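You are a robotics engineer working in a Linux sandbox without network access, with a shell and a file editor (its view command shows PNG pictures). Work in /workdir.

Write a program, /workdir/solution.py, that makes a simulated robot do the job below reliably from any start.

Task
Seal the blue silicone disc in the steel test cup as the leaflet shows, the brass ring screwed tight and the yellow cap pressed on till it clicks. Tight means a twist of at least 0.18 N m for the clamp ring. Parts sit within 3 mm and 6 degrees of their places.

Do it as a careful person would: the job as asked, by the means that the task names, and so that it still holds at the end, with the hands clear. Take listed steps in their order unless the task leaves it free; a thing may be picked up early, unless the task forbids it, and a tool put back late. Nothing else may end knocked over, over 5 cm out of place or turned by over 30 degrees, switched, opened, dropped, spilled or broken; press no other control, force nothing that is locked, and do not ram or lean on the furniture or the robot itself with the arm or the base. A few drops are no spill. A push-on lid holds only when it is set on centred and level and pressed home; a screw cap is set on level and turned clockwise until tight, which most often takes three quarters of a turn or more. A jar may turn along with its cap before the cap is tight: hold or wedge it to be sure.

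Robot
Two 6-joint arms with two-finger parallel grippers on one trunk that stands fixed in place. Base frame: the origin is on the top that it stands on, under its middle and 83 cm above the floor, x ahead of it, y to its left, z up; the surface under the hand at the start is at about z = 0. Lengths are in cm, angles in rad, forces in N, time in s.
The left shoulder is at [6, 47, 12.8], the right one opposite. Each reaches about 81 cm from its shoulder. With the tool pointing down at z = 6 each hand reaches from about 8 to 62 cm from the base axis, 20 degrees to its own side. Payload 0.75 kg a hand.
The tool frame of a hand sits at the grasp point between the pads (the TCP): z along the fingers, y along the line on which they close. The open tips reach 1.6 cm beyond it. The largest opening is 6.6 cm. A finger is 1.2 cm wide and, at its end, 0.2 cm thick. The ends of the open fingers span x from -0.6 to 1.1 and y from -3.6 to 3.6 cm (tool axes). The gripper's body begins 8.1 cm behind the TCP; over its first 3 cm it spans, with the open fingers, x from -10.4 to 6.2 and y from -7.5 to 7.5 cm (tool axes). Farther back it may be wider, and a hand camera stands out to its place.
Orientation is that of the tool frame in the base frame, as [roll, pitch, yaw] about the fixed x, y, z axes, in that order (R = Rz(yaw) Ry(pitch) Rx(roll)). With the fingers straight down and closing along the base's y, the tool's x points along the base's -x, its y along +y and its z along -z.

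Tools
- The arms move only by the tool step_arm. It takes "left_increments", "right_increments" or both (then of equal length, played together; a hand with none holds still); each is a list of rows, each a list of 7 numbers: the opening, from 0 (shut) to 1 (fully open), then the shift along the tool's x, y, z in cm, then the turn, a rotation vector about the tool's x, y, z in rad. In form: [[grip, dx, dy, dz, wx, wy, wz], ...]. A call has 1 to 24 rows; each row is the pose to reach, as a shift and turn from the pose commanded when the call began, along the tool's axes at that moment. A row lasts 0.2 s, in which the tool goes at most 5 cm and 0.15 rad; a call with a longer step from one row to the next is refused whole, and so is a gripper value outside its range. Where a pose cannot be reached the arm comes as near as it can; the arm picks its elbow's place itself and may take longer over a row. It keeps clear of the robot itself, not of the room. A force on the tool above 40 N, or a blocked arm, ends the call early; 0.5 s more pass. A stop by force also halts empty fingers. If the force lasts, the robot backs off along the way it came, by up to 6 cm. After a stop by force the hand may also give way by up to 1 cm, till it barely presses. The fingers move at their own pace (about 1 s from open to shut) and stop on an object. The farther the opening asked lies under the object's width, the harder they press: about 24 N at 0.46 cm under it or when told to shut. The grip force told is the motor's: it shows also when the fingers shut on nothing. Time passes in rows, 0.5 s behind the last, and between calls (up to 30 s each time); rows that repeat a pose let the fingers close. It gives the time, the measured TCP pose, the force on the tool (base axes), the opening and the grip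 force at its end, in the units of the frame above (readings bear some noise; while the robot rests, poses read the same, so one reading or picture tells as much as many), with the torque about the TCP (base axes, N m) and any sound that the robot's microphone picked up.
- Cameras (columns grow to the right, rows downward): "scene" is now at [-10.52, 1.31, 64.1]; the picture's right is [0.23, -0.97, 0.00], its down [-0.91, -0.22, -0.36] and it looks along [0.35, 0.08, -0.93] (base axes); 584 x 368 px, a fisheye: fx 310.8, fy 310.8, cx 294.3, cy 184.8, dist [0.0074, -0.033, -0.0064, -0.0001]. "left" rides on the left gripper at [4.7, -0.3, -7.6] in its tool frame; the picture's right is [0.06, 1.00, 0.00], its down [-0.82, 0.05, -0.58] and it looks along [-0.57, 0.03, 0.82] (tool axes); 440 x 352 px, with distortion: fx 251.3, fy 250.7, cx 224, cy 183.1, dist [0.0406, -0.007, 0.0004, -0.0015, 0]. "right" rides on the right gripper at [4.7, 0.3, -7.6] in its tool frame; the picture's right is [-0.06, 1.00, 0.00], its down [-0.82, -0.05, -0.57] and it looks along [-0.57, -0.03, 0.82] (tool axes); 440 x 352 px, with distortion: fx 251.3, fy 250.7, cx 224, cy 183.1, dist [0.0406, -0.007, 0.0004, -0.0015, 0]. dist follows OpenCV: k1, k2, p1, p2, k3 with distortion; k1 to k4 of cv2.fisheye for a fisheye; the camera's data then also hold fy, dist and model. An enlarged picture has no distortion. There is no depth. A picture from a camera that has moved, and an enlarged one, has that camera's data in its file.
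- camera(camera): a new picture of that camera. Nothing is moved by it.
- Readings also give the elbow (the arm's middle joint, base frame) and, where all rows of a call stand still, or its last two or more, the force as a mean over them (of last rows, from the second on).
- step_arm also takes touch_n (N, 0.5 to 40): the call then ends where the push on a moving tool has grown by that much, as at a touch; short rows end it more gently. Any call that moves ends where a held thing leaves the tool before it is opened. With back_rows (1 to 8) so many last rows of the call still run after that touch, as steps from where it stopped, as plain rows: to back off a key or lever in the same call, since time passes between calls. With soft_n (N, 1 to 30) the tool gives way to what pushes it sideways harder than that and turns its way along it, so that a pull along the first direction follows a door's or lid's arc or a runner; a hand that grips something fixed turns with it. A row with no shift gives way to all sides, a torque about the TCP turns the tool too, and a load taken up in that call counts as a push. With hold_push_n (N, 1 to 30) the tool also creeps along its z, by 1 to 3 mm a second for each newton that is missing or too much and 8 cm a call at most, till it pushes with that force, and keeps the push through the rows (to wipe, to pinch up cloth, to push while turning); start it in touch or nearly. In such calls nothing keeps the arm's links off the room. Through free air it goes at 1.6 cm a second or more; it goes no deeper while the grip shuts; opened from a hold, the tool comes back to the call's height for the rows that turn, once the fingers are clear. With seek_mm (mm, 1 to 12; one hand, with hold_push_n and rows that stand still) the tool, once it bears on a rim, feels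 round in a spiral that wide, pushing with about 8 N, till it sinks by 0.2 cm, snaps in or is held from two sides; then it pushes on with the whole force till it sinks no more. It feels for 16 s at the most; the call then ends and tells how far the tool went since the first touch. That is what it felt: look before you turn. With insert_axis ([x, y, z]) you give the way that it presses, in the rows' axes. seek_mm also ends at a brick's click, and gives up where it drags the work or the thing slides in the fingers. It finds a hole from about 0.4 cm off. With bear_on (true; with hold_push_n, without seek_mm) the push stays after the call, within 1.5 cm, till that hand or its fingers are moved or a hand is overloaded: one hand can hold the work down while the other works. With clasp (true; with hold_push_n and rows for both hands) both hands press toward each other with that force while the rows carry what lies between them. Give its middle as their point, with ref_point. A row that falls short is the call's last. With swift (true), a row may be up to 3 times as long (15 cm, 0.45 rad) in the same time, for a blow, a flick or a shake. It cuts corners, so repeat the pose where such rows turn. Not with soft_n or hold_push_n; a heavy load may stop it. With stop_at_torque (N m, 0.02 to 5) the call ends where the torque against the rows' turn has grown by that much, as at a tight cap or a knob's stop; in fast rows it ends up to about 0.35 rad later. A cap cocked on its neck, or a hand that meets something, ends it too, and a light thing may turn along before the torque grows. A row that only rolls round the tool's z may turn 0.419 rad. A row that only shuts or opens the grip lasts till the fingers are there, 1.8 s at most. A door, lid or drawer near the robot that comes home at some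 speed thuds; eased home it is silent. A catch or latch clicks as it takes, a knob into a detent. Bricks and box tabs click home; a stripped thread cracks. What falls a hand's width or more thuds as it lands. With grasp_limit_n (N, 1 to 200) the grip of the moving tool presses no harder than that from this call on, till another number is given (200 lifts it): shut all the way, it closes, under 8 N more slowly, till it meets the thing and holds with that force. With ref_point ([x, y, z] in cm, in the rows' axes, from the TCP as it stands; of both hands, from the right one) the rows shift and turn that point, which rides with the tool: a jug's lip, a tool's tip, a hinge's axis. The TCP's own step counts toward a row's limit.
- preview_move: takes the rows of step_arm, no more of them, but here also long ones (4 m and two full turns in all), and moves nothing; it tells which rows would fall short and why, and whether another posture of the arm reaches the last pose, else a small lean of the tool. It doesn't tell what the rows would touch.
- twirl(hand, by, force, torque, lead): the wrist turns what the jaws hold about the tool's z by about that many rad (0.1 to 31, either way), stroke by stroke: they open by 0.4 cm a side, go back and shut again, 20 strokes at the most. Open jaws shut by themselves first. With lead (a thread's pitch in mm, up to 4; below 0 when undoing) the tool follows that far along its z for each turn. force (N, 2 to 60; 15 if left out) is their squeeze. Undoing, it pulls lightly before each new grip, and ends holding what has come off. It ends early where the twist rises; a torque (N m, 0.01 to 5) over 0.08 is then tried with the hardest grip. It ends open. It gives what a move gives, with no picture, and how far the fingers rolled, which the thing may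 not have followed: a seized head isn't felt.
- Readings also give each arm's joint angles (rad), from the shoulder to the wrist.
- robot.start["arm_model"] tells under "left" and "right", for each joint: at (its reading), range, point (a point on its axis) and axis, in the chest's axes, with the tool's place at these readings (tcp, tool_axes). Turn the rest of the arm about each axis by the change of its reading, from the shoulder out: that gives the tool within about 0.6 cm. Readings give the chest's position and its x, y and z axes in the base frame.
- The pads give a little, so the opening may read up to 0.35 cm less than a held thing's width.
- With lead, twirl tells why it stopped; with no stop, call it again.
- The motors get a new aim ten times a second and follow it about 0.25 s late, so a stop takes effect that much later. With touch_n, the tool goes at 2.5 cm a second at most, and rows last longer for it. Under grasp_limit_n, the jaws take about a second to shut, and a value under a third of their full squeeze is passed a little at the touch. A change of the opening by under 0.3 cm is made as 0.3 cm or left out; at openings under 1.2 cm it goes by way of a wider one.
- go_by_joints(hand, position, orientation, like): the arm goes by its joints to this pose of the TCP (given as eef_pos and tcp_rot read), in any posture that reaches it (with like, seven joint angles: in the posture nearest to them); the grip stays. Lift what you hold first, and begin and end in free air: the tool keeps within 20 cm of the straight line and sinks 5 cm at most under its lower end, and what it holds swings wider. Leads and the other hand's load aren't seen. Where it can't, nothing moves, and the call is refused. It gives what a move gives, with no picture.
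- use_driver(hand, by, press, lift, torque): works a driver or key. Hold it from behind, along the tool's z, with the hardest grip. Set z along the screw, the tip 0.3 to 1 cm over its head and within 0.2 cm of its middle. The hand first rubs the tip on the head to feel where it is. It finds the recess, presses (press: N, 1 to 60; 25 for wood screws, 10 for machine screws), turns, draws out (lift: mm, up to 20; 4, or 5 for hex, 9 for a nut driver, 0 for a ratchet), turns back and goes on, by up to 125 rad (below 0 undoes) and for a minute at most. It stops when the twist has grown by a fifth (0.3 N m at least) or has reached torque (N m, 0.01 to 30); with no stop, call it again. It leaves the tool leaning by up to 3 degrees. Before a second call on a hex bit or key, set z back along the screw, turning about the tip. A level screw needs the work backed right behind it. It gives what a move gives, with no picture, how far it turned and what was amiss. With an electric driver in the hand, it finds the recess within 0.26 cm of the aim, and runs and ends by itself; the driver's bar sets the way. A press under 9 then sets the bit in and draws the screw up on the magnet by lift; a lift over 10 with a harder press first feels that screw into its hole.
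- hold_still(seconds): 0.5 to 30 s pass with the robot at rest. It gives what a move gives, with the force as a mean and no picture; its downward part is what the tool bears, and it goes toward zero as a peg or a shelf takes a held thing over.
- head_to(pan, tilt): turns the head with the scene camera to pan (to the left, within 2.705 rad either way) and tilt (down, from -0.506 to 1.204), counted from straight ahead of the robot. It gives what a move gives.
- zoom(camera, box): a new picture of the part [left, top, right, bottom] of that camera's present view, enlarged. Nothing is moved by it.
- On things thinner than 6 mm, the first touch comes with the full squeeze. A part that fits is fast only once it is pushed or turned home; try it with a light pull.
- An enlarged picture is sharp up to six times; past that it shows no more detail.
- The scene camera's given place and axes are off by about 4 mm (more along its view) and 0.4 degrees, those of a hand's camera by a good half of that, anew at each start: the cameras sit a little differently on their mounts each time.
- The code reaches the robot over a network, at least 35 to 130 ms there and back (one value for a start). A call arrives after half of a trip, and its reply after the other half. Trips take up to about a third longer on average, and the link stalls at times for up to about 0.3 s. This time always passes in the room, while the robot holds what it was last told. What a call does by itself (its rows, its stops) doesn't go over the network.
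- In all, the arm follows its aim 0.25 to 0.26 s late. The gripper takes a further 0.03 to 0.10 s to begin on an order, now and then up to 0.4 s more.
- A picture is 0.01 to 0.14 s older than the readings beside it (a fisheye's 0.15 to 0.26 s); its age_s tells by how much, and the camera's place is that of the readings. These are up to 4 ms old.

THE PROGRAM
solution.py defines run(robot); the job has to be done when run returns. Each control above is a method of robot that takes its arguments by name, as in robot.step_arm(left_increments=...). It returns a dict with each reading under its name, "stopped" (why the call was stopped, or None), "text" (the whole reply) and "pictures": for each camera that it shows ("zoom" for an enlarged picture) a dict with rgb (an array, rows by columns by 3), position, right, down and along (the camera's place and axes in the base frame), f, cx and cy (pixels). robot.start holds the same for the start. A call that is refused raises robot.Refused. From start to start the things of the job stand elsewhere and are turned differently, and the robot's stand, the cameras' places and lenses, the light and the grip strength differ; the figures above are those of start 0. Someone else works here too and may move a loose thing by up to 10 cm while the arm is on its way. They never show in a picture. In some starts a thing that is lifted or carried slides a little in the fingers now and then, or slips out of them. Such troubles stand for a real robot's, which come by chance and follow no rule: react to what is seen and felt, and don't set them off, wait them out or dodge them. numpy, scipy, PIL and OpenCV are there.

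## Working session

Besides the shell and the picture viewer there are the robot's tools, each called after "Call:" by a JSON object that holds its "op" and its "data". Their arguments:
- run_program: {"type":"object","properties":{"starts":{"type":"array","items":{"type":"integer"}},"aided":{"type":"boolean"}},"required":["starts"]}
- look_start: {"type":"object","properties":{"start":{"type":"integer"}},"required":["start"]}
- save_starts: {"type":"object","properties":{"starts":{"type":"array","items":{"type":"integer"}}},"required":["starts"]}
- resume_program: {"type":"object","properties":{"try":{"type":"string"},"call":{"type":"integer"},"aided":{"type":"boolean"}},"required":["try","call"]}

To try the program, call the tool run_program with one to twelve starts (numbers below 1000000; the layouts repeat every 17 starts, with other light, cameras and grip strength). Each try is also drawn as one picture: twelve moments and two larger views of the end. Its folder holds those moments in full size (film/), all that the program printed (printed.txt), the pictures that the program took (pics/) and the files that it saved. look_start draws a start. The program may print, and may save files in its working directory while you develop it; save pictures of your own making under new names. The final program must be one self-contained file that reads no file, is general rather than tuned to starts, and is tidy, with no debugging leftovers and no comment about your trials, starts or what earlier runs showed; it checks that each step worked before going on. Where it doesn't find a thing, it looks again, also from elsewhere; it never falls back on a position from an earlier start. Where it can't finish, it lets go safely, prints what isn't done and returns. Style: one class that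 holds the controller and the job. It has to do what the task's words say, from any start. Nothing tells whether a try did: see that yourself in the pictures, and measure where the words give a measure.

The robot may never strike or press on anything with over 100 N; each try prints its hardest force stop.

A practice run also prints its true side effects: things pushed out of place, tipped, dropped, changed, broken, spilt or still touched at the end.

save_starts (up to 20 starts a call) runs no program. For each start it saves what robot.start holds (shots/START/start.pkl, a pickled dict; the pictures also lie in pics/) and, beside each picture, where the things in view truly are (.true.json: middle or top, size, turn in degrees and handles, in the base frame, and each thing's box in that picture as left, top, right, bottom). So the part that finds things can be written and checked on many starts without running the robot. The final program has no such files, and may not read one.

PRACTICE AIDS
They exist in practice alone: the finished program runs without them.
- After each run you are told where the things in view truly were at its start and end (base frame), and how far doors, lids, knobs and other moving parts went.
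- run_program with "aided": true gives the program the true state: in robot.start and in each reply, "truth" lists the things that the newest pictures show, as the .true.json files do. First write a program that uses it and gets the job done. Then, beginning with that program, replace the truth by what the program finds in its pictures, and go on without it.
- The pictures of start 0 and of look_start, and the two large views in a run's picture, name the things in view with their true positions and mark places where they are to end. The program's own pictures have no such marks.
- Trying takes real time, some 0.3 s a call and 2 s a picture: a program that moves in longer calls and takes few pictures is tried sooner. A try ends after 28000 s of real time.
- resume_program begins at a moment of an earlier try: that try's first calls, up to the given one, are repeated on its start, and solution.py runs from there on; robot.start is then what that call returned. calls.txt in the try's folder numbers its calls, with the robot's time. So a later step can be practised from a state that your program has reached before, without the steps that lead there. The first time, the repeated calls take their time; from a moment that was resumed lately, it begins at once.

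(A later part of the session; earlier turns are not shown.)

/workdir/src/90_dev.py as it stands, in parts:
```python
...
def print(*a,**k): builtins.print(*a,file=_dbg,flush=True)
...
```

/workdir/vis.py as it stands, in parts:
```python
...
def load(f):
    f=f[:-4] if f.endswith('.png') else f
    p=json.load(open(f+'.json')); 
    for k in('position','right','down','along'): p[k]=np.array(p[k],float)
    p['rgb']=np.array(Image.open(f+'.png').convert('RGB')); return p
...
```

```bash
cd /workdir && cat src/20_vision.py src/25_search.py src/90_dev.py
```

```text
    # ---------------------------------------------------------------- vision

    def camera_mount(self, hand):
        """A hand camera in its tool's frame, with the part of its view that shows the work."""
        picture = self.robot.start["pictures"][hand]
        place, rot = self.pose(hand)
        mount = SimpleNamespace(place=rot.T @ (np.array(picture["position"]) - place), f=picture["f"],
                                axes=np.array([picture[k] for k in ("right", "down", "along")]) @ rot,
                                middle=np.array([picture["cx"], picture["cy"]]), quality=0.0)
        half = picture["f"] * np.array([0.45, 0.36])
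        middle = project(mount, TIP + [0.0, 0.0, 2.0])
        mount.box = [int(round(v)) for v in (*(middle - half), *(middle + half))]
        return mount

    @staticmethod
    def prepare(picture):
        """A picture with its camera and its field of edge directions (as doubled angles)."""
        rgb = cv2.GaussianBlur(np.asarray(picture["rgb"], np.float32), (0, 0), 0.7)
        tone = np.sqrt(rgb + 8.0)
        soft = cv2.GaussianBlur(tone, (0, 0), 0.7)
        gx, gy = cv2.Sobel(soft, -1, 1, 0, scale=0.125), cv2.Sobel(soft, -1, 0, 1, scale=0.125)
        power = (gx * gx + gy * gy).sum(2)
        floor = 12.0 * np.median(power) + 0.002
        field = np.dstack([(gx * gx - gy * gy).sum(2), (2 * gx * gy).sum(2)]) / (power + floor)[..., None]
        return SimpleNamespace(rgb=rgb, tone=tone, field=field.astype(np.float32), noise=np.sqrt(floor),
                               free=np.ones(rgb.shape[:2], np.uint8), place=np.array(picture["position"]),
                               axes=np.array([picture[k] for k in ("right", "down", "along")]), f=picture["f"],
                               middle=np.array([picture["cx"], picture["cy"]]))

    @staticmethod
    def rims(edges, view, centre, normal, count=96):
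        """Points of a part's edges that face the camera, and their directions, in the part's frame."""
        angle = np.linspace(0, 2 * np.pi, count, endpoint=False)
        radial = np.stack([np.cos(angle), np.sin(angle), 0 * angle], 1)
        eye = (view.place - centre) @ tilt_to(normal)
        points, along = [], []
        for radius, height, side in edges:
            ring, seen = radius * radial + height * UP, np.ones(count, bool)
            if abs(side) > 1:
                seen = side * (radial @ eye - radius) < 0
            for other, above, other_side in edges:
                if other_side * side > 0 and above > height:
                    cut = ring + (eye - ring) * (above - height) / (eye[2] - height)
                    seen &= side * (np.hypot(cut[:, 0], cut[:, 1]) - other) > 0.02
            points.append(ring[seen])
            along.append(np.cross(UP, radial[seen]))
        return np.vstack(points), np.vstack(along)

    @staticmethod
    def trace(view, points, along):
        """Where edge points fall in a picture, their normals there, and which of them can be seen."""
        pixels = project(view, points)
        way = unit(project(view, points + 0.01 * along) - pixels)
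        inside = ((pixels > 3) & (pixels < np.array(view.free.shape[::-1]) - 4)).all(1)
        return pixels, way[:, ::-1] * [1, -1], inside & (sample(view.free, pixels) > 0)

    def match(self, view, points, along, reach):
        """The best shift of these edges across the view, within reach (cm), and its score."""
        pixels, normals, seen = self.trace(view, points, along)
        middle = points.mean(0)
        depth = (middle - view.place) @ view.axes[2]
        span = int(reach * view.f / depth) + 1
        low = np.floor(pixels.min(0)).astype(int) - 1
        spot = np.rint(pixels - low).astype(int)
        template = np.zeros((*(spot.max(0) + 2)[::-1], 2), np.float32)
        doubled = np.stack([normals[:, 0] ** 2 - normals[:, 1] ** 2, 2 * normals[:, 0] * normals[:, 1]], 1)
        np.add.at(template, (spot[:, 1], spot[:, 0]), doubled)
        window = cv2.warpAffine(view.field * view.free[..., None], np.c_[np.eye(2), span - low],
                                tuple(int(n) + 2 * span for n in template.shape[1::-1]))
        _, score, _, best = cv2.minMaxLoc(cv2.matchTemplate(window, template, cv2.TM_CCORR))
        return score / len(points), (np.array(best) - span) * depth / view.f @ view.axes[:2]

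    def find_edges(self, view, points, along, width):
        """The strongest edge within some pixels of each point: its place, normal and whether there is one."""
        pixels, normals, seen = self.trace(view, points, along)
        steps = np.arange(-width - 1, width + 1.01, 0.5)
        across = pixels[:, None] + steps[:, None] * normals[:, None]
        side = (normals[:, ::-1] * [1.5, -1.5])[:, None]
        profile = sum(sample(view.tone, across + k * side) for k in (-1, 0, 1)) / 3
        slope = np.linalg.norm(profile[:, 2:] - profile[:, :-2], axis=2)
        peak = slope[:, 1:-1].argmax(1) + 1
        before, top, after = (slope[np.arange(len(peak)), peak + k] for k in (-1, 0, 1))
        found = seen & (top >= before) & (top >= after) & (top > 0.8 * view.noise)
        offset = steps[1:-1][peak] + 0.25 * (before - after) / (before - 2 * top + after - 1e-9)
        return pixels + offset[:, None] * normals, normals, found, seen

    def refine(self, view, edges, centre, normal, prior, widths=(3.0, 2.0, 1.5)):
        """Fit a part's edges to the picture; prior is a guess and its spreads (cm, cm upward, rad)."""
        guess = np.r_[prior[0], prior[1][:2]]
        weight = 1.0 / np.array(prior[2])[[0, 0, 1, 2, 2]]
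        x = np.r_[centre, normal[:2]]

        def split(x):
            return x[:3], np.r_[x[3:], np.sqrt(max(1 - x[3:] @ x[3:], 0.1))]

        for width in widths:
            points, along = self.rims(edges, view, *split(x))
            rot = tilt_to(split(x)[1])
            spots, normals, found, seen = self.find_edges(view, x[:3] + points @ rot.T, along @ rot.T, width)

            def misses(x):
                pixels = project(view, x[:3] + points[found] @ tilt_to(split(x)[1]).T)
                return ((pixels - spots[found]) * normals[found]).sum(1)

            for _ in range(5):
                miss = misses(x)
                slope = np.stack([misses(x + step) - miss for step in 1e-4 * np.eye(5)], 1) * 1e4
                trust = 0.5 / (1 + (4 * miss / width) ** 2)
                system = slope.T @ (trust[:, None] * slope) + np.diag(weight ** 2)
                x = x - np.linalg.solve(system, slope.T @ (trust * miss) + weight ** 2 * (x - guess))
        centre, normal = split(x)
        good = np.abs(misses(x)) < 0.7
        return SimpleNamespace(centre=centre, normal=normal, quality=good.sum() / max(seen.sum(), 40),
                               seen=seen.mean(), spread=np.sqrt(np.diag(np.linalg.inv(system))))

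    def locate(self, view, edges, centre, normal, spreads):
        """Search for a part round a guess of its top's centre and its axis, then fit it."""
        reach, rise, tilt = 2.5 * np.array(spreads)
        sight = unit(centre - view.place)
        grid = np.arange(-5, 6) * np.clip(tilt / 2.3, 0.05, 0.1)
        trials = []
        for lean in (unit(normal + [a, b, 0]) for a in grid for b in grid if np.hypot(a, b) <= tilt):
            points, along = (v @ tilt_to(lean).T for v in self.rims(edges, view, centre, lean, 64))
            for step in np.arange(-int(rise / 0.25), int(rise / 0.25) + 1) * 0.25:
                start = centre + step * sight
                score, shift = self.match(view, start + points, along, reach)
                trials.append((score, start + shift, lean))
        trials.sort(key=lambda trial: -trial[0])
        starts = [(centre, normal)] + [trial[1:] for trial in trials[:min(3 + len(trials) // 25, 16)]]
        fits = [self.refine(view, edges, *start, (centre, normal, spreads)) for start in starts]
        return max(fits, key=lambda fit: fit.quality - 0.25 * np.linalg.norm(fit.normal - normal))

    def tool(self, hand):
        """The tool's place and its true axes, as far as they are known."""
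        place, rot = self.pose(hand)
        return place, self.lean[hand] @ rot

    def enlarge(self, camera, box):
        return self.prepare(self.call("zoom", camera=camera, box=[int(v) for v in box])["pictures"]["zoom"])

    def look(self, hand):
        """An enlarged picture of what lies at and beyond a hand's fingertips."""
        view = self.enlarge(hand, self.mount[hand].box)
        self.anchor(hand, view)
        return view

    def anchor(self, hand, view):
        place, rot = self.tool(hand)
        view.place, view.axes = place + rot @ self.mount[hand].place, self.mount[hand].axes @ rot.T

    def fingers(self, hand, opening):
        """The outlines of both fingers in the base frame."""
        place, rot = self.tool(hand)
        return [place + (FINGER + [0, opening / 2, 0]) * [1, side, 1] @ rot.T for side in (-1, 1)]

    def calibrate(self, hand, view):
        """Correct the camera's place on the hand by where it sees the empty fingers."""
        share = np.linspace(0.1, 0.9, 16)[:, None]
        lines = [(f[k], f[k + 1] - f[k]) for f in self.fingers(hand, STROKE * self.grip[hand]) for k in (0, 2, 3)]
        points = np.vstack([start + share * way for start, way in lines])
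        along = np.vstack([unit(way) + 0 * share for _, way in lines])
        sights = np.arange(-0.75, 0.8, 0.15)[:, None] * view.axes[2]
        _, shift = max(((score, sight + shift) for sight in sights
                        for score, shift in [self.match(view, points + sight, along, 0.6)]), key=lambda t: t[0])
        for width in (3.0, 2.0):
            spots, normals, found, seen = self.find_edges(view, points + shift, along, width)
            fit = least_squares(lambda s: np.r_[((project(view, points + s) - spots) * normals).sum(1)[found], s],
                                shift, loss="cauchy", f_scale=0.5)
            shift = fit.x
        quality = np.sum(np.abs(fit.fun[:-3]) < 0.7) / max(seen.sum(), 50)
        if quality > max(0.7, self.mount[hand].quality):
            self.mount[hand].quality = quality
            self.mount[hand].place = self.mount[hand].place - self.tool(hand)[1].T @ shift
            self.anchor(hand, view)
        return quality, shift

    def hide_fingers(self, hand, view):
        for finger in self.fingers(hand, self.state[hand + "_opening"]):
            pixels = project(view, finger)
            far = [pixels[end] + 9 * (pixels[end] - pixels[start]) for start, end in ((3, 4), (1, 0))]
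            outline = np.rint(np.vstack([pixels[1:], far])).astype(np.int32)
            cv2.fillPoly(view.free, [outline], 0)
            cv2.polylines(view.free, [outline], True, 0, 9)

    @staticmethod
    def hide_part(view, name, centre, normal, margin=5):
        rings = [circle(radius, height) for radius, height, _ in EDGES[name]]
        points = np.vstack(rings + [circle(rings[-1][0, 0], -PARTS[name].height)])
        outline = cv2.convexHull(np.rint(project(view, centre + points @ tilt_to(normal).T)).astype(np.int32))
        cv2.fillPoly(view.free, [outline], 0)
        cv2.polylines(view.free, [outline], True, 0, margin)

    @staticmethod
    def hide_all_but_mouth(view, rim):
        mouth = np.zeros_like(view.free)
        cv2.fillPoly(mouth, [np.rint(project(view, rim + circle(2.07, -0.155))).astype(np.int32)], 1)
        view.free = view.free * mouth

    def level(self, hand, view, fit):
        """Correct the tool's lean by a part that is known to lie level."""
        change = tilt_to(fit.normal).T
        place = self.pose(hand)[0]
        self.lean[hand] = change @ self.lean[hand]
        fit.centre, fit.normal = place + change @ (fit.centre - place), UP
        self.anchor(hand, view)

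    @staticmethod
    def colour(view, fit, radius, height=0.0):
        """Red and blue over green, and the brightness, along a circle on a part."""
        pixels = project(view, fit.centre + circle(radius, height) @ tilt_to(fit.normal).T)
        seen = sample(view.free, pixels) > 0
        red, green, blue = np.median(sample(view.rgb, pixels)[seen if seen.any() else ~seen], 0) + 1.0
        return SimpleNamespace(red=red / green, blue=blue / green, value=max(red, green, blue))

    def looks_like(self, view, name, fit):
        """Whether what was fitted has the colours of this part."""
        band, middle = self.colour(view, fit, 1.85), self.colour(view, fit, 0.7)
        grey = abs(band.red - 1) < 0.2 and abs(band.blue - 1) < 0.2
        if name == "capsule":
            return middle.blue > 0.8 and self.colour(view, fit, 1.42, -0.08).red > 1.1 * middle.red
        if name == "gasket":
            return band.value < np.clip(0.95 * middle.value, 95, 135) and band.blue > 0.7
        if name == "disc":
            return band.red < 0.87 and band.blue > 1.03 and middle.red < 0.87
        if name == "slip ring":
            return grey and band.value > 95 and (middle.value < 0.95 * band.value or middle.red < 0.8)
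        if name == "clamp ring":
            flange = self.colour(view, fit, 2.4, -0.8)
            return flange.blue < 0.78 and (middle.blue > 0.75 or middle.value < 0.7 * flange.value)
        if name == "cap":
            return band.blue < 0.68 and middle.blue < 0.68 and middle.value > max(0.7 * band.value, 70)
        return abs(self.colour(view, fit, 2.5, -0.7).blue - 1) < 0.25

    def scan(self, view, name, edges, height):
        """All places of a scene picture that may hold this part, with their scores."""
        found = []
        brightest = 1.28 * np.percentile(view.rgb.max(2), 10) if name == "gasket" else np.inf
        for x, y in CELLS:
            centre = np.array([x, y, height])
            pixel = project(view, centre)
            if pixel.min() < 0 or (pixel > view.free.shape[::-1]).any():
                continue
            points, along = self.rims(edges, view, centre, UP, 64)
            score, shift = self.match(view, centre + points, along, 2.8)
            ray = centre + shift - view.place
            fit = SimpleNamespace(centre=view.place + ray * (height - view.place[2]) / ray[2], normal=UP)
            if score > 0.1 and self.looks_like(view, name, fit) and self.colour(view, fit, 1.85).value < brightest:
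                found.append((score, fit.centre))
        return found

    # ------------------------------------------------------- finding things

    def see(self, name, centre, normal, spreads, edges=None):
        """Look for a part near a place through the working hand's camera."""
        view = self.look(self.hand)
        if self.held is None and self.mount[self.hand].quality < 0.95:
            self.calibrate(self.hand, view)
        self.hide_fingers(self.hand, view)
        return view, self.identify(view, name, centre, normal, spreads, edges)

    def identify(self, view, name, centre, normal, spreads, edges=None):
        if edges is None:
            edges = self.seat_model()[1] if name == "cup" else EDGES[name]
        fit = self.locate(view, edges, centre, normal, spreads)
        if edges is FILLED:
            fit = self.refine(view, OUTSIDE, fit.centre, fit.normal, (centre, normal, spreads))
        fit.found = fit.quality > 0.45 and self.looks_like(view, name, fit)
        return fit

    def search(self, name, centre, normal, spreads, wider):
        """Look for a part near a pose, and if it doesn't show well there, with a wider axis and spreads."""
        view, fit = self.see(name, centre, normal, spreads)
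        if not fit.found or fit.quality < (0.6 if self.held else 0.72):
            fit = max(fit, self.identify(view, name, centre, *wider), key=lambda f: (f.found, f.quality))
        return view, fit

    def see_held(self, spreads=(0.1, 0.1, 0.04)):
        """Measure anew how the part sits in the fingers."""
        place, rot = self.tool(self.hand)
        normal = rot @ self.held.normal
        view, fit = self.search(self.held.name, place + rot @ self.held.centre, normal, spreads,
                                (normal, (0.3, 0.2, 0.15)))
        centre = rot.T @ (fit.centre - place)
        gone = self.state[self.hand + "_opening"] < 0.5 * self.held.width
        if np.linalg.norm(centre - self.held.centre) > 0.2 and self.state[self.hand + "_finger_force"] < 0.15:
            gone |= self.feel("finger_force") < 0.15
        if gone or not (fit.found or fit.quality > 0.7) or centre[2] > TIP[2] + 0.05:
            name, self.held = self.held.name, None
            raise RuntimeError(f"the {name} is not in the fingers")
        self.held.centre, self.held.normal = centre, rot.T @ fit.normal
        return view, fit

    def seat_model(self):
        """What the next part goes on: its name, the edges that show, and the height of its top."""
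        if "clamp ring" in self.stack:
            return "clamp ring", EDGES["clamp ring"], PARTS["cup"].height + FITTED[len(self.stack) - 1]
        return "cup", FILLED if "slip ring" in self.stack else EDGES["cup"], PARTS["cup"].height

    def survey(self, effort):
        """Picture the table with the arms out of the way; with more effort, from other places too."""
        if self.held and effort:
            self.put_back()
        for hand in HANDS:
            self.park(hand)
        self.call("head_to", pan=(0.0, 0.4, -0.4)[effort % 3], tilt=1.2)
        scene = self.call("camera", camera="scene")["pictures"]["scene"]
        targets = [(20, 16), (20, -17)] + [(8, 0), (34, 0), (28, -28), (28, 28)] * (effort > 0)
        self.tiles, self.spent = [], []
        for x, y in targets:
            ray = np.array([scene[k] for k in ("right", "down", "along")]) @ np.subtract([x, y, 2], scene["position"])
            middle = scene["f"] * np.arctan2(np.hypot(*ray[:2]), ray[2]) * unit(ray[:2]) + [scene["cx"], scene["cy"]]
            half = 0.335 * scene["f"]
            middle = np.clip(middle, half, np.array(scene["rgb"].shape[1::-1]) - half)
            self.tiles.append(self.enlarge("scene", [*(middle - half), *(middle + half)]))
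        for hand, side in HANDS.items() if effort > 1 else ():
            self.move(hand, [15, 18 * side, 20], DOWN)
            view = self.enlarge(hand, [0, 0, *self.robot.start["pictures"][hand]["rgb"].shape[1::-1]])
            self.anchor(hand, view)
            self.hide_fingers(hand, view)
            view.place = view.place - self.offset[hand]
            self.tiles.append(view)
            self.park(hand)

    def find(self, name, edges, heights, sure):
        """The top of a part in the scene, looking again where the pictures at hand don't show it.

        A faint likeness counts only where the part may have fallen.
        """
        def count(centre, places, radius=3.2):
            return sum(np.hypot(*(centre - place)[:2]) < radius for place in places)

        for effort in range(4):
            if effort or not self.tiles:
                self.survey(effort)
            found, clear = [], False
            for score, centre in (c for view in self.tiles for z in heights for c in self.scan(view, name, edges, z)):
                least = sure - 0.04 * effort - 0.25 * bool(count(centre, self.trail, 7.0))
                if score > least and not count(centre, self.spent + [self.cup] * (self.cup is not None)):
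                    found.append((score - 0.2 * count(centre, self.misled), centre))
                    clear |= found[-1][0] > least
            if clear or found and effort == 3:
                return max(found, key=lambda candidate: candidate[0])[1]
        raise RuntimeError(f"the {name} is nowhere to be seen")

    def find_seat(self):
        name, edges, height = self.seat_model()
        if self.cup is None:
            if name == "cup":
                edges = [OUTSIDE[0], OUTSIDE[-1], (2.7, -4.3, 1)]
            self.cup = self.find(name, edges, [height], 0.72 if name == "cup" else 0.55)
        return np.r_[self.cup[:2], height]

    def find_part(self, name):
        """Look for a part where it lies ready, and lower down, where it comes to lie if it falls."""
        part = PARTS[name]
        heights = {part.lies, min(part.lies, part.height + 0.6)}
        return self.find(name, EDGES[name], heights, 0.55 if name == "clamp ring" else 0.77)

    def see_seat(self, guess, spreads, edges=None, least=0.65):
        """Find what the next part goes on; past what the fingers hold, a poor view (least) only confirms it."""
        name = self.seat_model()[0]
        if self.held:
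            view, held = self.see_held()
            self.hide_part(view, self.held.name, held.centre, held.normal)
            fit = self.identify(view, name, guess, UP, spreads)
            if fit.seen < 0.15 or fit.quality < 0.65:
                fit.centre = guess
            fit.found = fit.quality > least
        else:
            view, fit = self.see(name, guess, UP, spreads, edges)
        if not fit.found or fit.normal[2] < np.cos(0.17):
            self.cup = self.seat = None
            raise RuntimeError(f"the {name} is not where it was seen")
        self.seat = fit.centre
        return view, fit

    def free_spot(self, cup):
        """A bare place on the table where both hands can work on the cup."""
        x, y = np.meshgrid(np.arange(8.0, 36.0, 0.2), np.arange(-15.0, 15.0, 0.2), indexing="ij")
        ground = np.dstack([x, y, 0 * x + 0.4])
        busy = np.zeros(x.shape, bool)
        for view in self.tiles[:2]:
            view = SimpleNamespace(**{**vars(view), "free": view.free.copy()})
            self.hide_part(view, "cup", cup, UP, margin=15)
            edges = np.linalg.norm(cv2.blur(view.field, (3, 3)), axis=2) * view.free
            edges[[0, -1]] = edges[:, [0, -1]] = 0
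            busy |= sample(edges, project(view, ground)) > 0.6
        room = 0.2 * cv2.distanceTransform(np.uint8(~busy), cv2.DIST_L2, 5)
        stretch = np.hypot(x - SHOULDER[0], np.abs(y) + SHOULDER[1])
        score = np.minimum(room, 4.2) * 3 + np.minimum(room, 7.0) * 0.5 - 0.1 * stretch
        score -= np.maximum(stretch - 53.0, 0) + 2 * np.maximum(TRUNK_ROOM + 1.5 - x, 0)
        best = np.unravel_index(score.argmax(), score.shape)
        if room[best] < 3.2:
            raise RuntimeError("there is no free place for the cup")
        return np.array([x[best], y[best], cup[2]])


import pickle,builtins,base64
RESUME=None
_dbg=open('dbg.txt','w')
def print(*a,**k): builtins.print(*a,file=_dbg,flush=True)
np.set_printoptions(suppress=True,precision=2,linewidth=200)
class Dev(Job):
    def __init__(s,robot):
        s.log=[]; s.n=0; s.truth={}
        s.states={}; s.idents=[]
        if RESUME:
            s.__dict__.update(pickle.loads(base64.b64decode(RESUME))); s.robot=robot; s.tiles=[]
            if 'left_eef_pos' in robot.start: s.state=robot.start
        else: super().__init__(robot)
        s.note(robot.start,'start',{})
    def note(s,r,name,kw):
        for t in r.get('truth',[]) or []: s.truth[t['name']]=t
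        s.log.append(dict(n=s.n,name=name,kw=kw,cmd=dict(s.aim),r={k:v for k,v in r.items() if k!='pictures'},pics={c:{k:v for k,v in p.items() if k!='rgb'} for c,p in r.get('pictures',{}).items()}))
    def call(s,name,**kw):
        s.states[s.n]=pickle.dumps({k:({a:b for a,b in v.items() if a!='pictures'} if k=='state' else v) for k,v in s.__dict__.items() if k not in('robot','log','states','truth','idents','tiles')})
        r=super().call(name,**kw); s.n+=1; s.note(r,name,kw)
        if r.get('stopped'): print(s.n,'STOPPED',r['stopped'])
        return r
    def save(s):
        pickle.dump(s.log,open('log.pkl','wb')); pickle.dump(s.states,open('states.pkl','wb')); pickle.dump(s.idents,open('idents.pkl','wb'))
    def tr(s,*names):
        T=next(e['r']['truth'] for e in s.log[::-1] if e['r'].get('truth')) if any(e['r'].get('truth') for e in s.log) else []
        return [(t['name'],t['centre'],t.get('yaw'),t.get('tilt')) for t in T if any(n in t['name'] for n in names)]
    def identify(s,view,name,centre,normal,spreads,edges=None):
        fit=super().identify(view,name,centre,normal,spreads,edges); p,R=s.tool(s.hand)
        print(s.n,f'{s.state["time"]:.0f}s',name,'OK' if fit.found else 'NO','q%.2f s%.2f'%(fit.quality,fit.seen),'tool',R.T@(fit.centre-p)-TIP,'tilt',np.degrees(fit.normal[:2]).round(1),'at',fit.centre,'d',fit.centre-centre)
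        s.idents.append(dict(n=s.n,name=name,centre=centre,normal=normal,spreads=spreads,edges=edges,fit=fit,place=view.place,axes=view.axes,free=np.packbits(view.free),hand=s.hand))
        im=np.clip(view.rgb,0,255).astype(np.uint8); im[view.free==0]=im[view.free==0]*0.8+[0,30,0]
        P,_=s.rims(edges or EDGES[name],view,fit.centre,fit.normal,48)
        for u,w in project(view,fit.centre+P@tilt_to(fit.normal).T): cv2.circle(im,(int(round(u)),int(round(w))),0,(255,0,0),-1)
        cv2.imwrite(f'v{s.n:03d}_{name[:4]}.jpg',im[...,::-1],[1,90])
        return fit
    def find(s,name,*a):
        c=super().find(name,*a); print(s.n,'FIND',name,c); return c
    def free_spot(s,*a):
        c=super().free_spot(*a); print(s.n,'SPOT',c); return c
    def feel(s,reading,count=3):
        v=super().feel(reading,count)
        if 'finger' in reading: print(s.n,' feel %.2f'%v)
        return v
    def jaws(s,o,f=200.,rows=1):
        r=super().jaws(o,f,rows)
        if o<4.3 and not getattr(s,'quiet',0): print(s.n,' jaws',round(o,3),f,'->',s.state[s.hand+'_opening'],s.state[s.hand+'_finger_force'])
        return r
    def settle(s,*a,**k):
        r=super().settle(*a,**k)
        if not r: print(s.n,'BLOCKED')
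        return r
    def try_part(s,name):
        try: super().try_part(name)
        except RuntimeError as e: print('SETBACK',str(e)[:70],'@%d'%s.n); raise
    def inspect(s,name):
        f=super().inspect(name); print('INSPECT',bool(f.seated),name,bool(f.found),f.centre-s.seat); return f
    def measure_twist(s,running):
        s.running=running; r=super().measure_twist(running); s.running=None; return r
    def roll(s,h,a,step=.4,**k):
        q=s.joints(h)[5]; r=super().roll(h,a,step,**k); t=s.state[h+'_wrist_torque'][2]
        if step==.05: print('CONFIRM %.2f'%(t-s.running),s.running,s.state[h+'_force'])
        if step==.25: print('STROKE %.1f %.2f'%(s.joints(h)[5]-q,t),s.state[h+'_force'])
        return r
    def press(s,h,f,rows=4,**k):
        r=super().press(h,f,rows,**k)
        if len(s.stack)==6 and f>3: print('PRESS',f,s.state[h+'_force'],s.heard)
        return r
    def fit_part(s,name):
        print(s.n,'=====',name); super().fit_part(name); print('TRUTH',s.tr('cup',name[:4]))
def run(robot):
    j=Dev(robot)
    try: main(j)
    finally: j.save()
def main(j): j.run()
```

```bash
cd /workdir; ls runs | tail -40 | tr '\n' ' '; cat res.py | head -40
```

```text
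070_start111 070_start112 070_start113 070_start114 070_start115 070_start116 070_start117 070_start118 070_start119 071_start112 072_start112 073_start109 073_start110 073_start111 073_start112 073_start114 073_start115 074_start121 074_start122 074_start123 074_start124 074_start126 074_start127 074_start128 075_start129 075_start130 075_start131 075_start132 075_start133 075_start134 075_start135 075_start136 075_start137 075_start138 075_start139 075_start140 076_start138 076_start140 077_start138 077_start140 """res.py RUNNO: per start: truth heights after each step, setbacks, twist"""
import sys,glob,re,pickle,numpy as np
for run in sum([sorted(glob.glob(f'runs/{r}_start*')) or [f'runs/{r}'] for r in sys.argv[1:]],[]):
    txt=open(run+'/dbg.txt').read(); L=pickle.load(open(run+'/log.pkl','rb'))
    # last truth of things in the cup before the clamp ring step
    m=re.search(r'^(\d+) ===== clamp',txt,re.M); inside={}
    for e in L:
        T=e['r'].get('truth') or []
        cup=[t for t in T if 'cup' in t['name']]
        if cup:
            for t in T:
                if np.hypot(*(np.array(t['centre'])-cup[0]['centre'])[:2])<.25 and t is not cup[0]:
                    inside.setdefault(t['name'].split()[-1] if 'ring' not in t['name'] else t['name'].split()[0],[]).append(t['centre'][2])
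    s=' '.join('%s:%s'%(k[:4],'/'.join('%.1f'%z for z in sorted({round(z,1) for z in v if z<{'gasket':4.0,'capsule':2.2,'disc':3.9,'slip':4.35,'clamp':4.75,'cap':5.75}.get(k,9)}))) for k,v in inside.items())
    tw=[float(x) for x in re.findall(r'CONFIRM (\S+)',txt)]
    print(run[5:],s,'tw',np.round(tw,2),'n',len(L))
    sec=None
    for l in txt.split('\n'):
        if '=====' in l: sec=l.replace(' =====','')
        if re.search('DROP|SURVEY [1-9]|SETBACK (?!forced)|Not fitted|not parked|INSPECT False',l): print('     ',sec,':',l[:110])
```

View /workdir/start0/pics/000_scene.png

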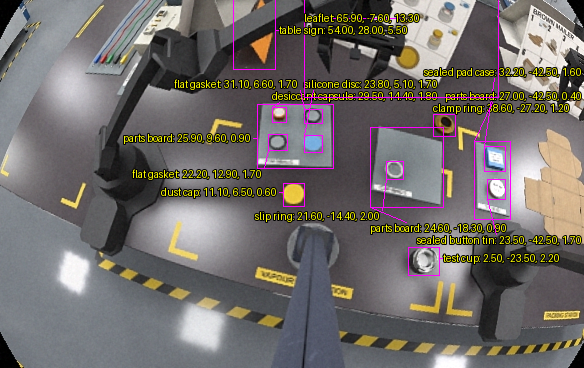

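```bash
cd /workdir && ls runs | grep -E "start(68|81|85|130|132)$"; ls runs/075_start130 | head -20; for r in 058_start81 059_start85; do echo == $r; grep -n -E "=====|INSPECT|SETBACK|TRUTH" runs/$r/dbg.txt | cut -c1-260 | head -30; done
```

```text
056_start68
057_start68
058_start81
059_start85
060_start85
061_start85
062_start85
063_start85
064_start85
075_start130
075_start132
calls.txt
film
film.png
pics
printed.txt
solution.py
== 058_start81
1:0 ===== capsule
19:INSPECT True capsule True [ 0.   -0.05 -1.59]
20:TRUTH [('test cup', [20.8, 0.0, 2.2], 59.0, 0), ('desiccant capsule', [20.7, -0.1, 2.0], -95.0, 0)]
21:40 ===== gasket
37:INSPECT True gasket True [-0.03 -0.02 -0.86]
38:TRUTH [('test cup', [20.8, 0.0, 2.2], 59.0, 0), ('flat gasket', [23.5, 20.9, 1.7], -94.0, 0), ('flat gasket', [20.7, -0.1, 3.4], -94.0, 0)]
39:80 ===== disc
53:INSPECT True disc True [-0.02  0.04 -0.8 ]
54:TRUTH [('test cup', [20.8, 0.0, 2.2], 59.0, 0), ('silicone disc', [20.8, 0.0, 3.6], -94.0, 0)]
55:110 ===== gasket
72:INSPECT True gasket True [ 0.1   0.03 -0.36]
73:TRUTH [('test cup', [20.8, 0.0, 2.2], 59.0, 0), ('flat gasket', [20.8, -0.1, 4.0], -89.0, 12), ('flat gasket', [20.7, -0.1, 3.4], -94.0, 0)]
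74:154 ===== slip ring
91:INSPECT False slip ring True [-0.08 -0.07  0.52]
96:INSPECT False slip ring True [-0.07 -0.07  0.54]
101:INSPECT False slip ring True [-0.14 -0.07  0.53]
103:SETBACK the slip ring doesn't lie in its place @213
107:INSPECT False slip ring True [-0.14 -0.03  0.58]
111:INSPECT False slip ring True [-0.14 -0.03  0.58]
116:INSPECT False slip ring True [-0.13 -0.03  0.59]
121:INSPECT False slip ring True [-0.14 -0.06  0.61]
123:SETBACK the slip ring doesn't lie in its place @249
127:INSPECT False slip ring True [-0.14 -0.08  0.63]
131:INSPECT False slip ring True [-0.13 -0.08  0.62]
136:INSPECT False slip ring True [-0.13 -0.09  0.63]
141:INSPECT False slip ring True [-0.15 -0.08  0.66]
143:SETBACK the slip ring doesn't lie in its place @288
147:INSPECT False slip ring False [-0.28  0.31  1.31]
163:SETBACK the slip ring is not in the fingers @330
165:SETBACK the cup is not where it was seen @334
== 059_start85
1:0 ===== capsule
30:INSPECT True capsule True [ 0.17 -0.05 -1.58]
31:TRUTH [('test cup', [17.6, -4.8, 2.2], -140.0, 0), ('desiccant capsule', [17.7, -4.9, 2.0], -74.0, 0)]
32:72 ===== gasket
52:INSPECT True gasket True [ 0.01  0.03 -0.82]
53:TRUTH [('test cup', [17.6, -4.8, 2.2], -140.0, 0), ('flat gasket', [22.2, 12.9, 1.7], -78.0, 0), ('flat gasket', [17.6, -4.8, 3.4], -79.0, 0)]
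54:121 ===== disc
69:INSPECT True disc True [-0.06 -0.01 -0.77]
70:TRUTH [('test cup', [17.6, -4.8, 2.2], -140.0, 0), ('silicone disc', [17.6, -5.6, 4.4], 66.0, 140)]
71:159 ===== gasket
89:INSPECT False gasket True [ 0.07  0.05 -0.11]
93:INSPECT False gasket True [-0.04  0.19 -0.01]
94:SETBACK the gasket doesn't lie in its place @215
98:INSPECT False gasket True [ 0.13  0.14 -0.36]
102:INSPECT False gasket True [-0.04  0.22  0.19]
106:INSPECT False gasket True [-0.63 -0.01  0.66]
107:SETBACK the gasket doesn't lie in its place @231
111:INSPECT False gasket True [-0.04  0.19 -0.01]
115:INSPECT False gasket True [-0.04  0.19 -0.02]
119:INSPECT False gasket True [-0.05  0.19  0.01]
120:SETBACK the gasket doesn't lie in its place @244
124:INSPECT False gasket True [-0.06  0.21  0.23]
128:INSPECT False gasket True [-0.06  0.22  0.24]
132:INSPECT False gasket True [-0.15  0.22  0.34]
133:SETBACK the gasket doesn't lie in its place @261
```

```bash
cd /workdir && head -c 600 runs/075_start130/calls.txt; echo; grep -c . runs/075_start130/calls.txt; grep -n -i -E "thud|heard|sound" runs/075_start13[02]/calls.txt runs/056_start68/calls.txt | cut -c1-250 | head; python3 - <<'P'
import pickle,numpy as np,glob
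for r in ['058_start81','059_start85']:
    L=pickle.load(open(f'runs/{r}/log.pkl','rb'))
    print(r,[(e['n'],e['r'].get('heard')) for e in L if e['r'].get('heard')][:12])
from collections import Counter
C=Counter()
for f in sorted(glob.glob('runs/0[67]*/log.pkl')):
    try: L=pickle.load(open(f,'rb'))
    except: continue
    for e in L:
        if e['r'].get('heard'): C[str(e['r']['heard'])[:80]]+=1
print(C.most_common(12))
P
```

```text
1 3.4 s step_arm
2 6.2 s step_arm
3 7.6 s head_to
4 7.7 s camera
5 7.8 s zoom
6 8.0 s zoom
7 13.3 s step_arm
8 13.4 s zoom
9 16.7 s step_arm
10 16.8 s zoom
11 18.8 s step_arm
12 18.9 s zoom
13 21.2 s step_arm
14 21.3 s zoom
15 24.1 s step_arm
16 25.5 s step_arm
17 26.9 s step_arm
18 27.0 s zoom
19 29.8 s step_arm
20 31.4 s step_arm
21 31.5 s zoom
22 32.7 s step_arm
23 33.5 s step_arm
24 34.3 s step_arm
25 37.3 s step_arm
26 38.7 s step_arm
27 41.0 s step_arm
28 43.9 s step_arm
29 45.9 s step_arm
30 47.2 s step_arm
31 48.9 s step_arm
32 53.3 s step_arm
33 54.5 s head_to
34 54.6 s camera
35 54.7
461
058_start81 []
059_start85 []
[('snap', 18), ('thud', 1)]
```

```bash
cd /workdir && sed -n 55,73p runs/058_start81/dbg.txt | cut -c1-200; echo; sed -n 54,70p runs/059_start85/dbg.txt | cut -c1-200; python3 - <<'P'
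import pickle,numpy as np
np.set_printoptions(suppress=True,precision=2,linewidth=200)
for r,a,b in [('058_start81',144,155),('059_start85',150,160)]:
    L=pickle.load(open(f'runs/{r}/log.pkl','rb'))
    for e in L[a:b]:
        T=[(t['name'][-6:],t['centre'],t.get('tilt')) for t in e['r'].get('truth') or [] if any(k in t['name'] for k in('gasket','disc','caps'))]
        h='left'
        print(e['n'],e['name'],e['r'].get('time'),e['r'].get(h+'_opening'),e['r'].get(h+'_finger_force'),e['r'].get(h+'_eef_pos'),e['r'].get('stopped'),T)
P
```

```text
110 ===== gasket
110 FIND gasket [23.68 20.83  1.8 ]
113 156s gasket OK q1.00 s1.00 tool [-0.18 -0.32  3.96] tilt [-0.3 -0.1] at [23.12 20.47  1.65] d [ 0.24 -0.23 -0.02]
115 158s gasket OK q0.97 s1.00 tool [0.   0.02 0.8 ] tilt [-0.6 -0.1] at [23.12 20.46  1.66] d [ 0.   -0.02  0.  ]
121 165s gasket OK q0.81 s1.00 tool [ 0.1   0.07 -0.51] tilt [-0.4 -0.2] at [23.08 20.49  1.69] d [-0.05  0.03  0.04]
126 171s gasket OK q0.86 s1.00 tool [ 0.    0.02 -0.46] tilt [-0.3 -0.3] at [23.1  20.49  1.7 ] d [0.02 0.   0.01]
128  jaws 4.1 200.0 -> 4.17 3.4
130  jaws 4.17 200.0 -> 4.18 1.0
133  feel 0.67
135 180s gasket OK q0.84 s0.82 tool [-0.08  0.01 -0.4 ] tilt [-0.6 -0.1] at [23.22 20.34  2.22] d [ 0.08  0.01 -0.  ]
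138  feel 0.77
143 191s gasket OK q0.78 s0.82 tool [-0.07  0.01 -0.41] tilt [-0.8 -0.9] at [20.1  -0.56  5.97] d [-0.01 -0.    0.01]
143 191s cup OK q0.93 s0.56 tool [-0.13  0.04  1.29] tilt [ 0.1 -0.1] at [20.15 -0.52  4.27] d [ 0.01  0.02 -0.  ]
150 200s gasket OK q0.82 s0.82 tool [-0.08  0.01 -0.4 ] tilt [-0.4 -0.7] at [20.11 -0.52  4.91] d [ 0.01  0.   -0.01]
150 200s cup OK q0.94 s0.52 tool [-0.12 -0.03  0.25] tilt [ 0.  -0.1] at [20.15 -0.56  4.26] d [-0.01 -0.04 -0.01]
154 204s cup OK q0.96 s1.00 tool [0.09 0.   2.05] tilt [ 0.1 -0. ] at [20.15 -0.56  4.28] d [ 0.   -0.01  0.02]
154 204s gasket OK q0.50 s1.00 tool [-0.01  0.03  2.41] tilt [-2.3 -0.4] at [20.25 -0.54  3.92] d [0.1  0.03 0.14]
INSPECT True gasket True [ 0.1   0.03 -0.36]
TRUTH [('test cup', [20.8, 0.0, 2.2], 59.0, 0), ('flat gasket', [20.8, -0.1, 4.0], -89.0, 12), ('flat gasket', [20.7, -0.1, 3.4], -94.0, 0)]

121 ===== disc
121 FIND disc [24.12  5.27  1.8 ]
124 182s disc OK q1.00 s1.00 tool [-0.07 -0.05  3.97] tilt [-0.  -0.1] at [23.26  4.51  1.49] d [ 0.17 -0.   -0.01]
126 185s disc OK q0.92 s1.00 tool [0.17 0.07 0.75] tilt [-0.2 -0.1] at [23.26  4.51  1.49] d [-0. -0.  0.]
132 192s disc OK q0.76 s1.00 tool [ 0.   -0.09 -0.3 ] tilt [-0.4  0. ] at [23.27  4.49  1.46] d [ 0.01 -0.02 -0.03]
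135 196s disc OK q0.72 s1.00 tool [-0.01 -0.02 -0.31] tilt [-0.4 -0. ] at [23.24  4.49  1.5 ] d [-0.02  0.01  0.03]
136  jaws 0.0 3.0 -> 4.08 3.4
138 201s disc OK q0.81 s0.78 tool [-0.01  0.02 -0.3 ] tilt [-0.5  0.4] at [23.22  4.51  1.97] d [0.01 0.02 0.01]
141  feel 3.37
146 211s disc OK q0.82 s0.77 tool [ 0.01  0.01 -0.32] tilt [-1.5 -0.6] at [16.79 -5.32  5.76] d [-0.02 -0.01  0.01]
146 211s cup OK q0.89 s0.53 tool [-0.14 -0.14  1.33] tilt [0.1 0. ] at [16.94 -5.46  4.12] d [ 0.01 -0.01  0.  ]
155 223s disc OK q0.91 s0.77 tool [ 0.01  0.01 -0.32] tilt [-1.4 -0.2] at [16.92 -5.45  4.62] d [-0.  0.  0.]
155 223s cup OK q0.85 s0.54 tool [-0.   0.   0.2] tilt [ 0.1 -0. ] at [16.94 -5.46  4.1 ] d [-0.01  0.   -0.02]
159 228s cup OK q0.75 s1.00 tool [-0.    0.07  2.11] tilt [0.1 0. ] at [16.95 -5.44  4.12] d [0.01 0.02 0.02]
159 228s disc OK q0.52 s0.58 tool [0.06 0.06 2.88] tilt [3.1 2.1] at [16.88 -5.45  3.35] d [-0.06 -0.01 -0.07]
INSPECT True disc True [-0.06 -0.01 -0.77]
TRUTH [('test cup', [17.6, -4.8, 2.2], -140.0, 0), ('silicone disc', [17.6, -5.6, 4.4], 66.0, 140)]
144 step_arm 192.8 4.18 0.9 [20.7, -0.66, 6.57] None [('apsule', [20.7, -0.1, 2.0], 0), ('gasket', [20.8, -0.1, 5.5], 1), ('e disc', [20.8, 0.0, 3.6], 0), ('gasket', [20.7, -0.1, 3.4], 0)]
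145 step_arm 194.2 4.18 1.0 [20.64, -0.42, 6.1] None [('apsule', [20.7, -0.1, 2.0], 0), ('gasket', [20.7, 0.1, 5.0], 1), ('e disc', [20.8, 0.0, 3.6], 0), ('gasket', [20.7, -0.1, 3.4], 0)]
146 step_arm 195.6 4.18 0.9 [20.76, -0.73, 6.27] None [('apsule', [20.7, -0.1, 2.0], 0), ('gasket', [20.8, -0.2, 5.2], 1), ('e disc', [20.8, 0.0, 3.6], 0), ('gasket', [20.7, -0.1, 3.4], 0)]
147 step_arm 197.0 4.18 0.5 [20.6, -0.29, 5.91] None [('apsule', [20.7, -0.1, 2.0], 0), ('gasket', [20.7, 0.2, 4.8], 1), ('e disc', [20.8, 0.0, 3.6], 0), ('gasket', [20.7, -0.1, 3.4], 0)]
148 step_arm 198.4 4.18 0.1 [20.67, -0.66, 6.33] None [('apsule', [20.7, -0.1, 2.0], 0), ('gasket', [20.7, -0.1, 5.3], 1), ('e disc', [20.8, 0.0, 3.6], 0), ('gasket', [20.7, -0.1, 3.4], 0)]
149 step_arm 199.8 4.18 1.2 [20.63, -0.53, 6.11] None [('apsule', [20.7, -0.1, 2.0], 0), ('gasket', [20.7, 0.0, 5.0], 1), ('e disc', [20.8, 0.0, 3.6], 0), ('gasket', [20.7, -0.1, 3.4], 0)]
150 zoom None None None None None [('apsule', [20.7, -0.1, 2.0], 0), ('gasket', [20.7, 0.0, 5.0], 1), ('e disc', [20.8, 0.0, 3.6], 0), ('gasket', [20.7, -0.1, 3.4], 0)]
151 step_arm 201.5 4.9 0.2 [20.64, -0.52, 6.13] None [('apsule', [20.7, -0.1, 2.0], 0), ('gasket', [20.8, -0.1, 4.0], 12), ('e disc', [20.8, -0.1, 3.7], 4), ('gasket', [20.7, -0.1, 3.4], 0)]
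152 step_arm 203.1 6.6 0.1 [20.62, -0.33, 7.68] None [('apsule', [20.7, -0.1, 2.0], 0), ('gasket', [20.8, -0.1, 4.0], 12), ('e disc', [20.8, -0.1, 3.7], 4), ('gasket', [20.7, -0.1, 3.4], 0)]
153 step_arm 204.4 6.6 0.0 [20.84, -0.55, 7.93] None [('apsule', [20.7, -0.1, 2.0], 0), ('gasket', [20.8, -0.1, 4.0], 12), ('e disc', [20.8, -0.1, 3.7], 4), ('gasket', [20.7, -0.1, 3.4], 0)]
154 zoom None None None None None [('apsule', [20.7, -0.1, 2.0], 0), ('gasket', [20.8, -0.1, 4.0], 12), ('e disc', [20.8, -0.1, 3.7], 4), ('gasket', [20.7, -0.1, 3.4], 0)]
150 step_arm 217.2 4.08 3.5 [17.56, -5.52, 5.9] None [('apsule', [17.7, -4.9, 2.0], 0), ('gasket', [22.2, 12.9, 1.7], 0), ('e disc', [17.6, -4.9, 4.9], 0), ('gasket', [17.6, -4.8, 3.4], 0)]
151 step_arm 218.6 4.08 3.9 [17.55, -5.37, 5.96] None [('apsule', [17.7, -4.9, 2.0], 0), ('gasket', [22.2, 12.9, 1.7], 0), ('e disc', [17.6, -4.8, 5.0], 1), ('gasket', [17.6, -4.8, 3.4], 0)]
152 step_arm 220.0 4.08 4.0 [17.53, -5.54, 6.0] None [('apsule', [17.7, -4.9, 2.0], 0), ('gasket', [22.2, 12.9, 1.7], 0), ('e disc', [17.6, -4.9, 5.0], 0), ('gasket', [17.6, -4.8, 3.4], 0)]
153 step_arm 221.4 4.08 3.5 [17.5, -5.31, 5.88] None [('apsule', [17.7, -4.9, 2.0], 0), ('gasket', [22.2, 12.9, 1.7], 0), ('e disc', [17.6, -4.7, 4.9], 1), ('gasket', [17.6, -4.8, 3.4], 0)]
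154 step_arm 222.8 4.08 3.6 [17.54, -5.47, 5.9] None [('apsule', [17.7, -4.9, 2.0], 0), ('gasket', [22.2, 12.9, 1.7], 0), ('e disc', [17.6, -4.8, 4.9], 1), ('gasket', [17.6, -4.8, 3.4], 0)]
155 zoom None None None None None [('apsule', [17.7, -4.9, 2.0], 0), ('gasket', [22.2, 12.9, 1.7], 0), ('e disc', [17.6, -4.8, 4.9], 1), ('gasket', [17.6, -4.8, 3.4], 0)]
156 step_arm 224.6 4.9 0.1 [17.57, -5.42, 5.91] None [('apsule', [17.7, -4.9, 2.0], 0), ('gasket', [22.2, 12.9, 1.7], 0), ('e disc', [17.6, -5.7, 4.5], 140), ('gasket', [30.6, -14.0, 1.4], 13)]
157 step_arm 226.2 6.6 0.0 [17.51, -5.27, 7.55] None [('apsule', [17.7, -4.9, 2.0], 0), ('gasket', [22.2, 12.9, 1.7], 0), ('e disc', [17.6, -5.6, 4.4], 140), ('gasket', [30.7, -14.0, 0.9], 0)]
158 step_arm 227.6 6.6 0.1 [17.54, -5.52, 7.83] None [('apsule', [17.7, -4.9, 2.0], 0), ('gasket', [22.2, 12.9, 1.7], 0), ('e disc', [17.6, -5.6, 4.4], 140), ('gasket', [30.7, -14.0, 0.9], 0)]
159 zoom None None None None None [('apsule', [17.7, -4.9, 2.0], 0), ('gasket', [22.2, 12.9, 1.7], 0), ('e disc', [17.6, -5.6, 4.4], 140), ('gasket', [30.7, -14.0, 0.9], 0)]
```

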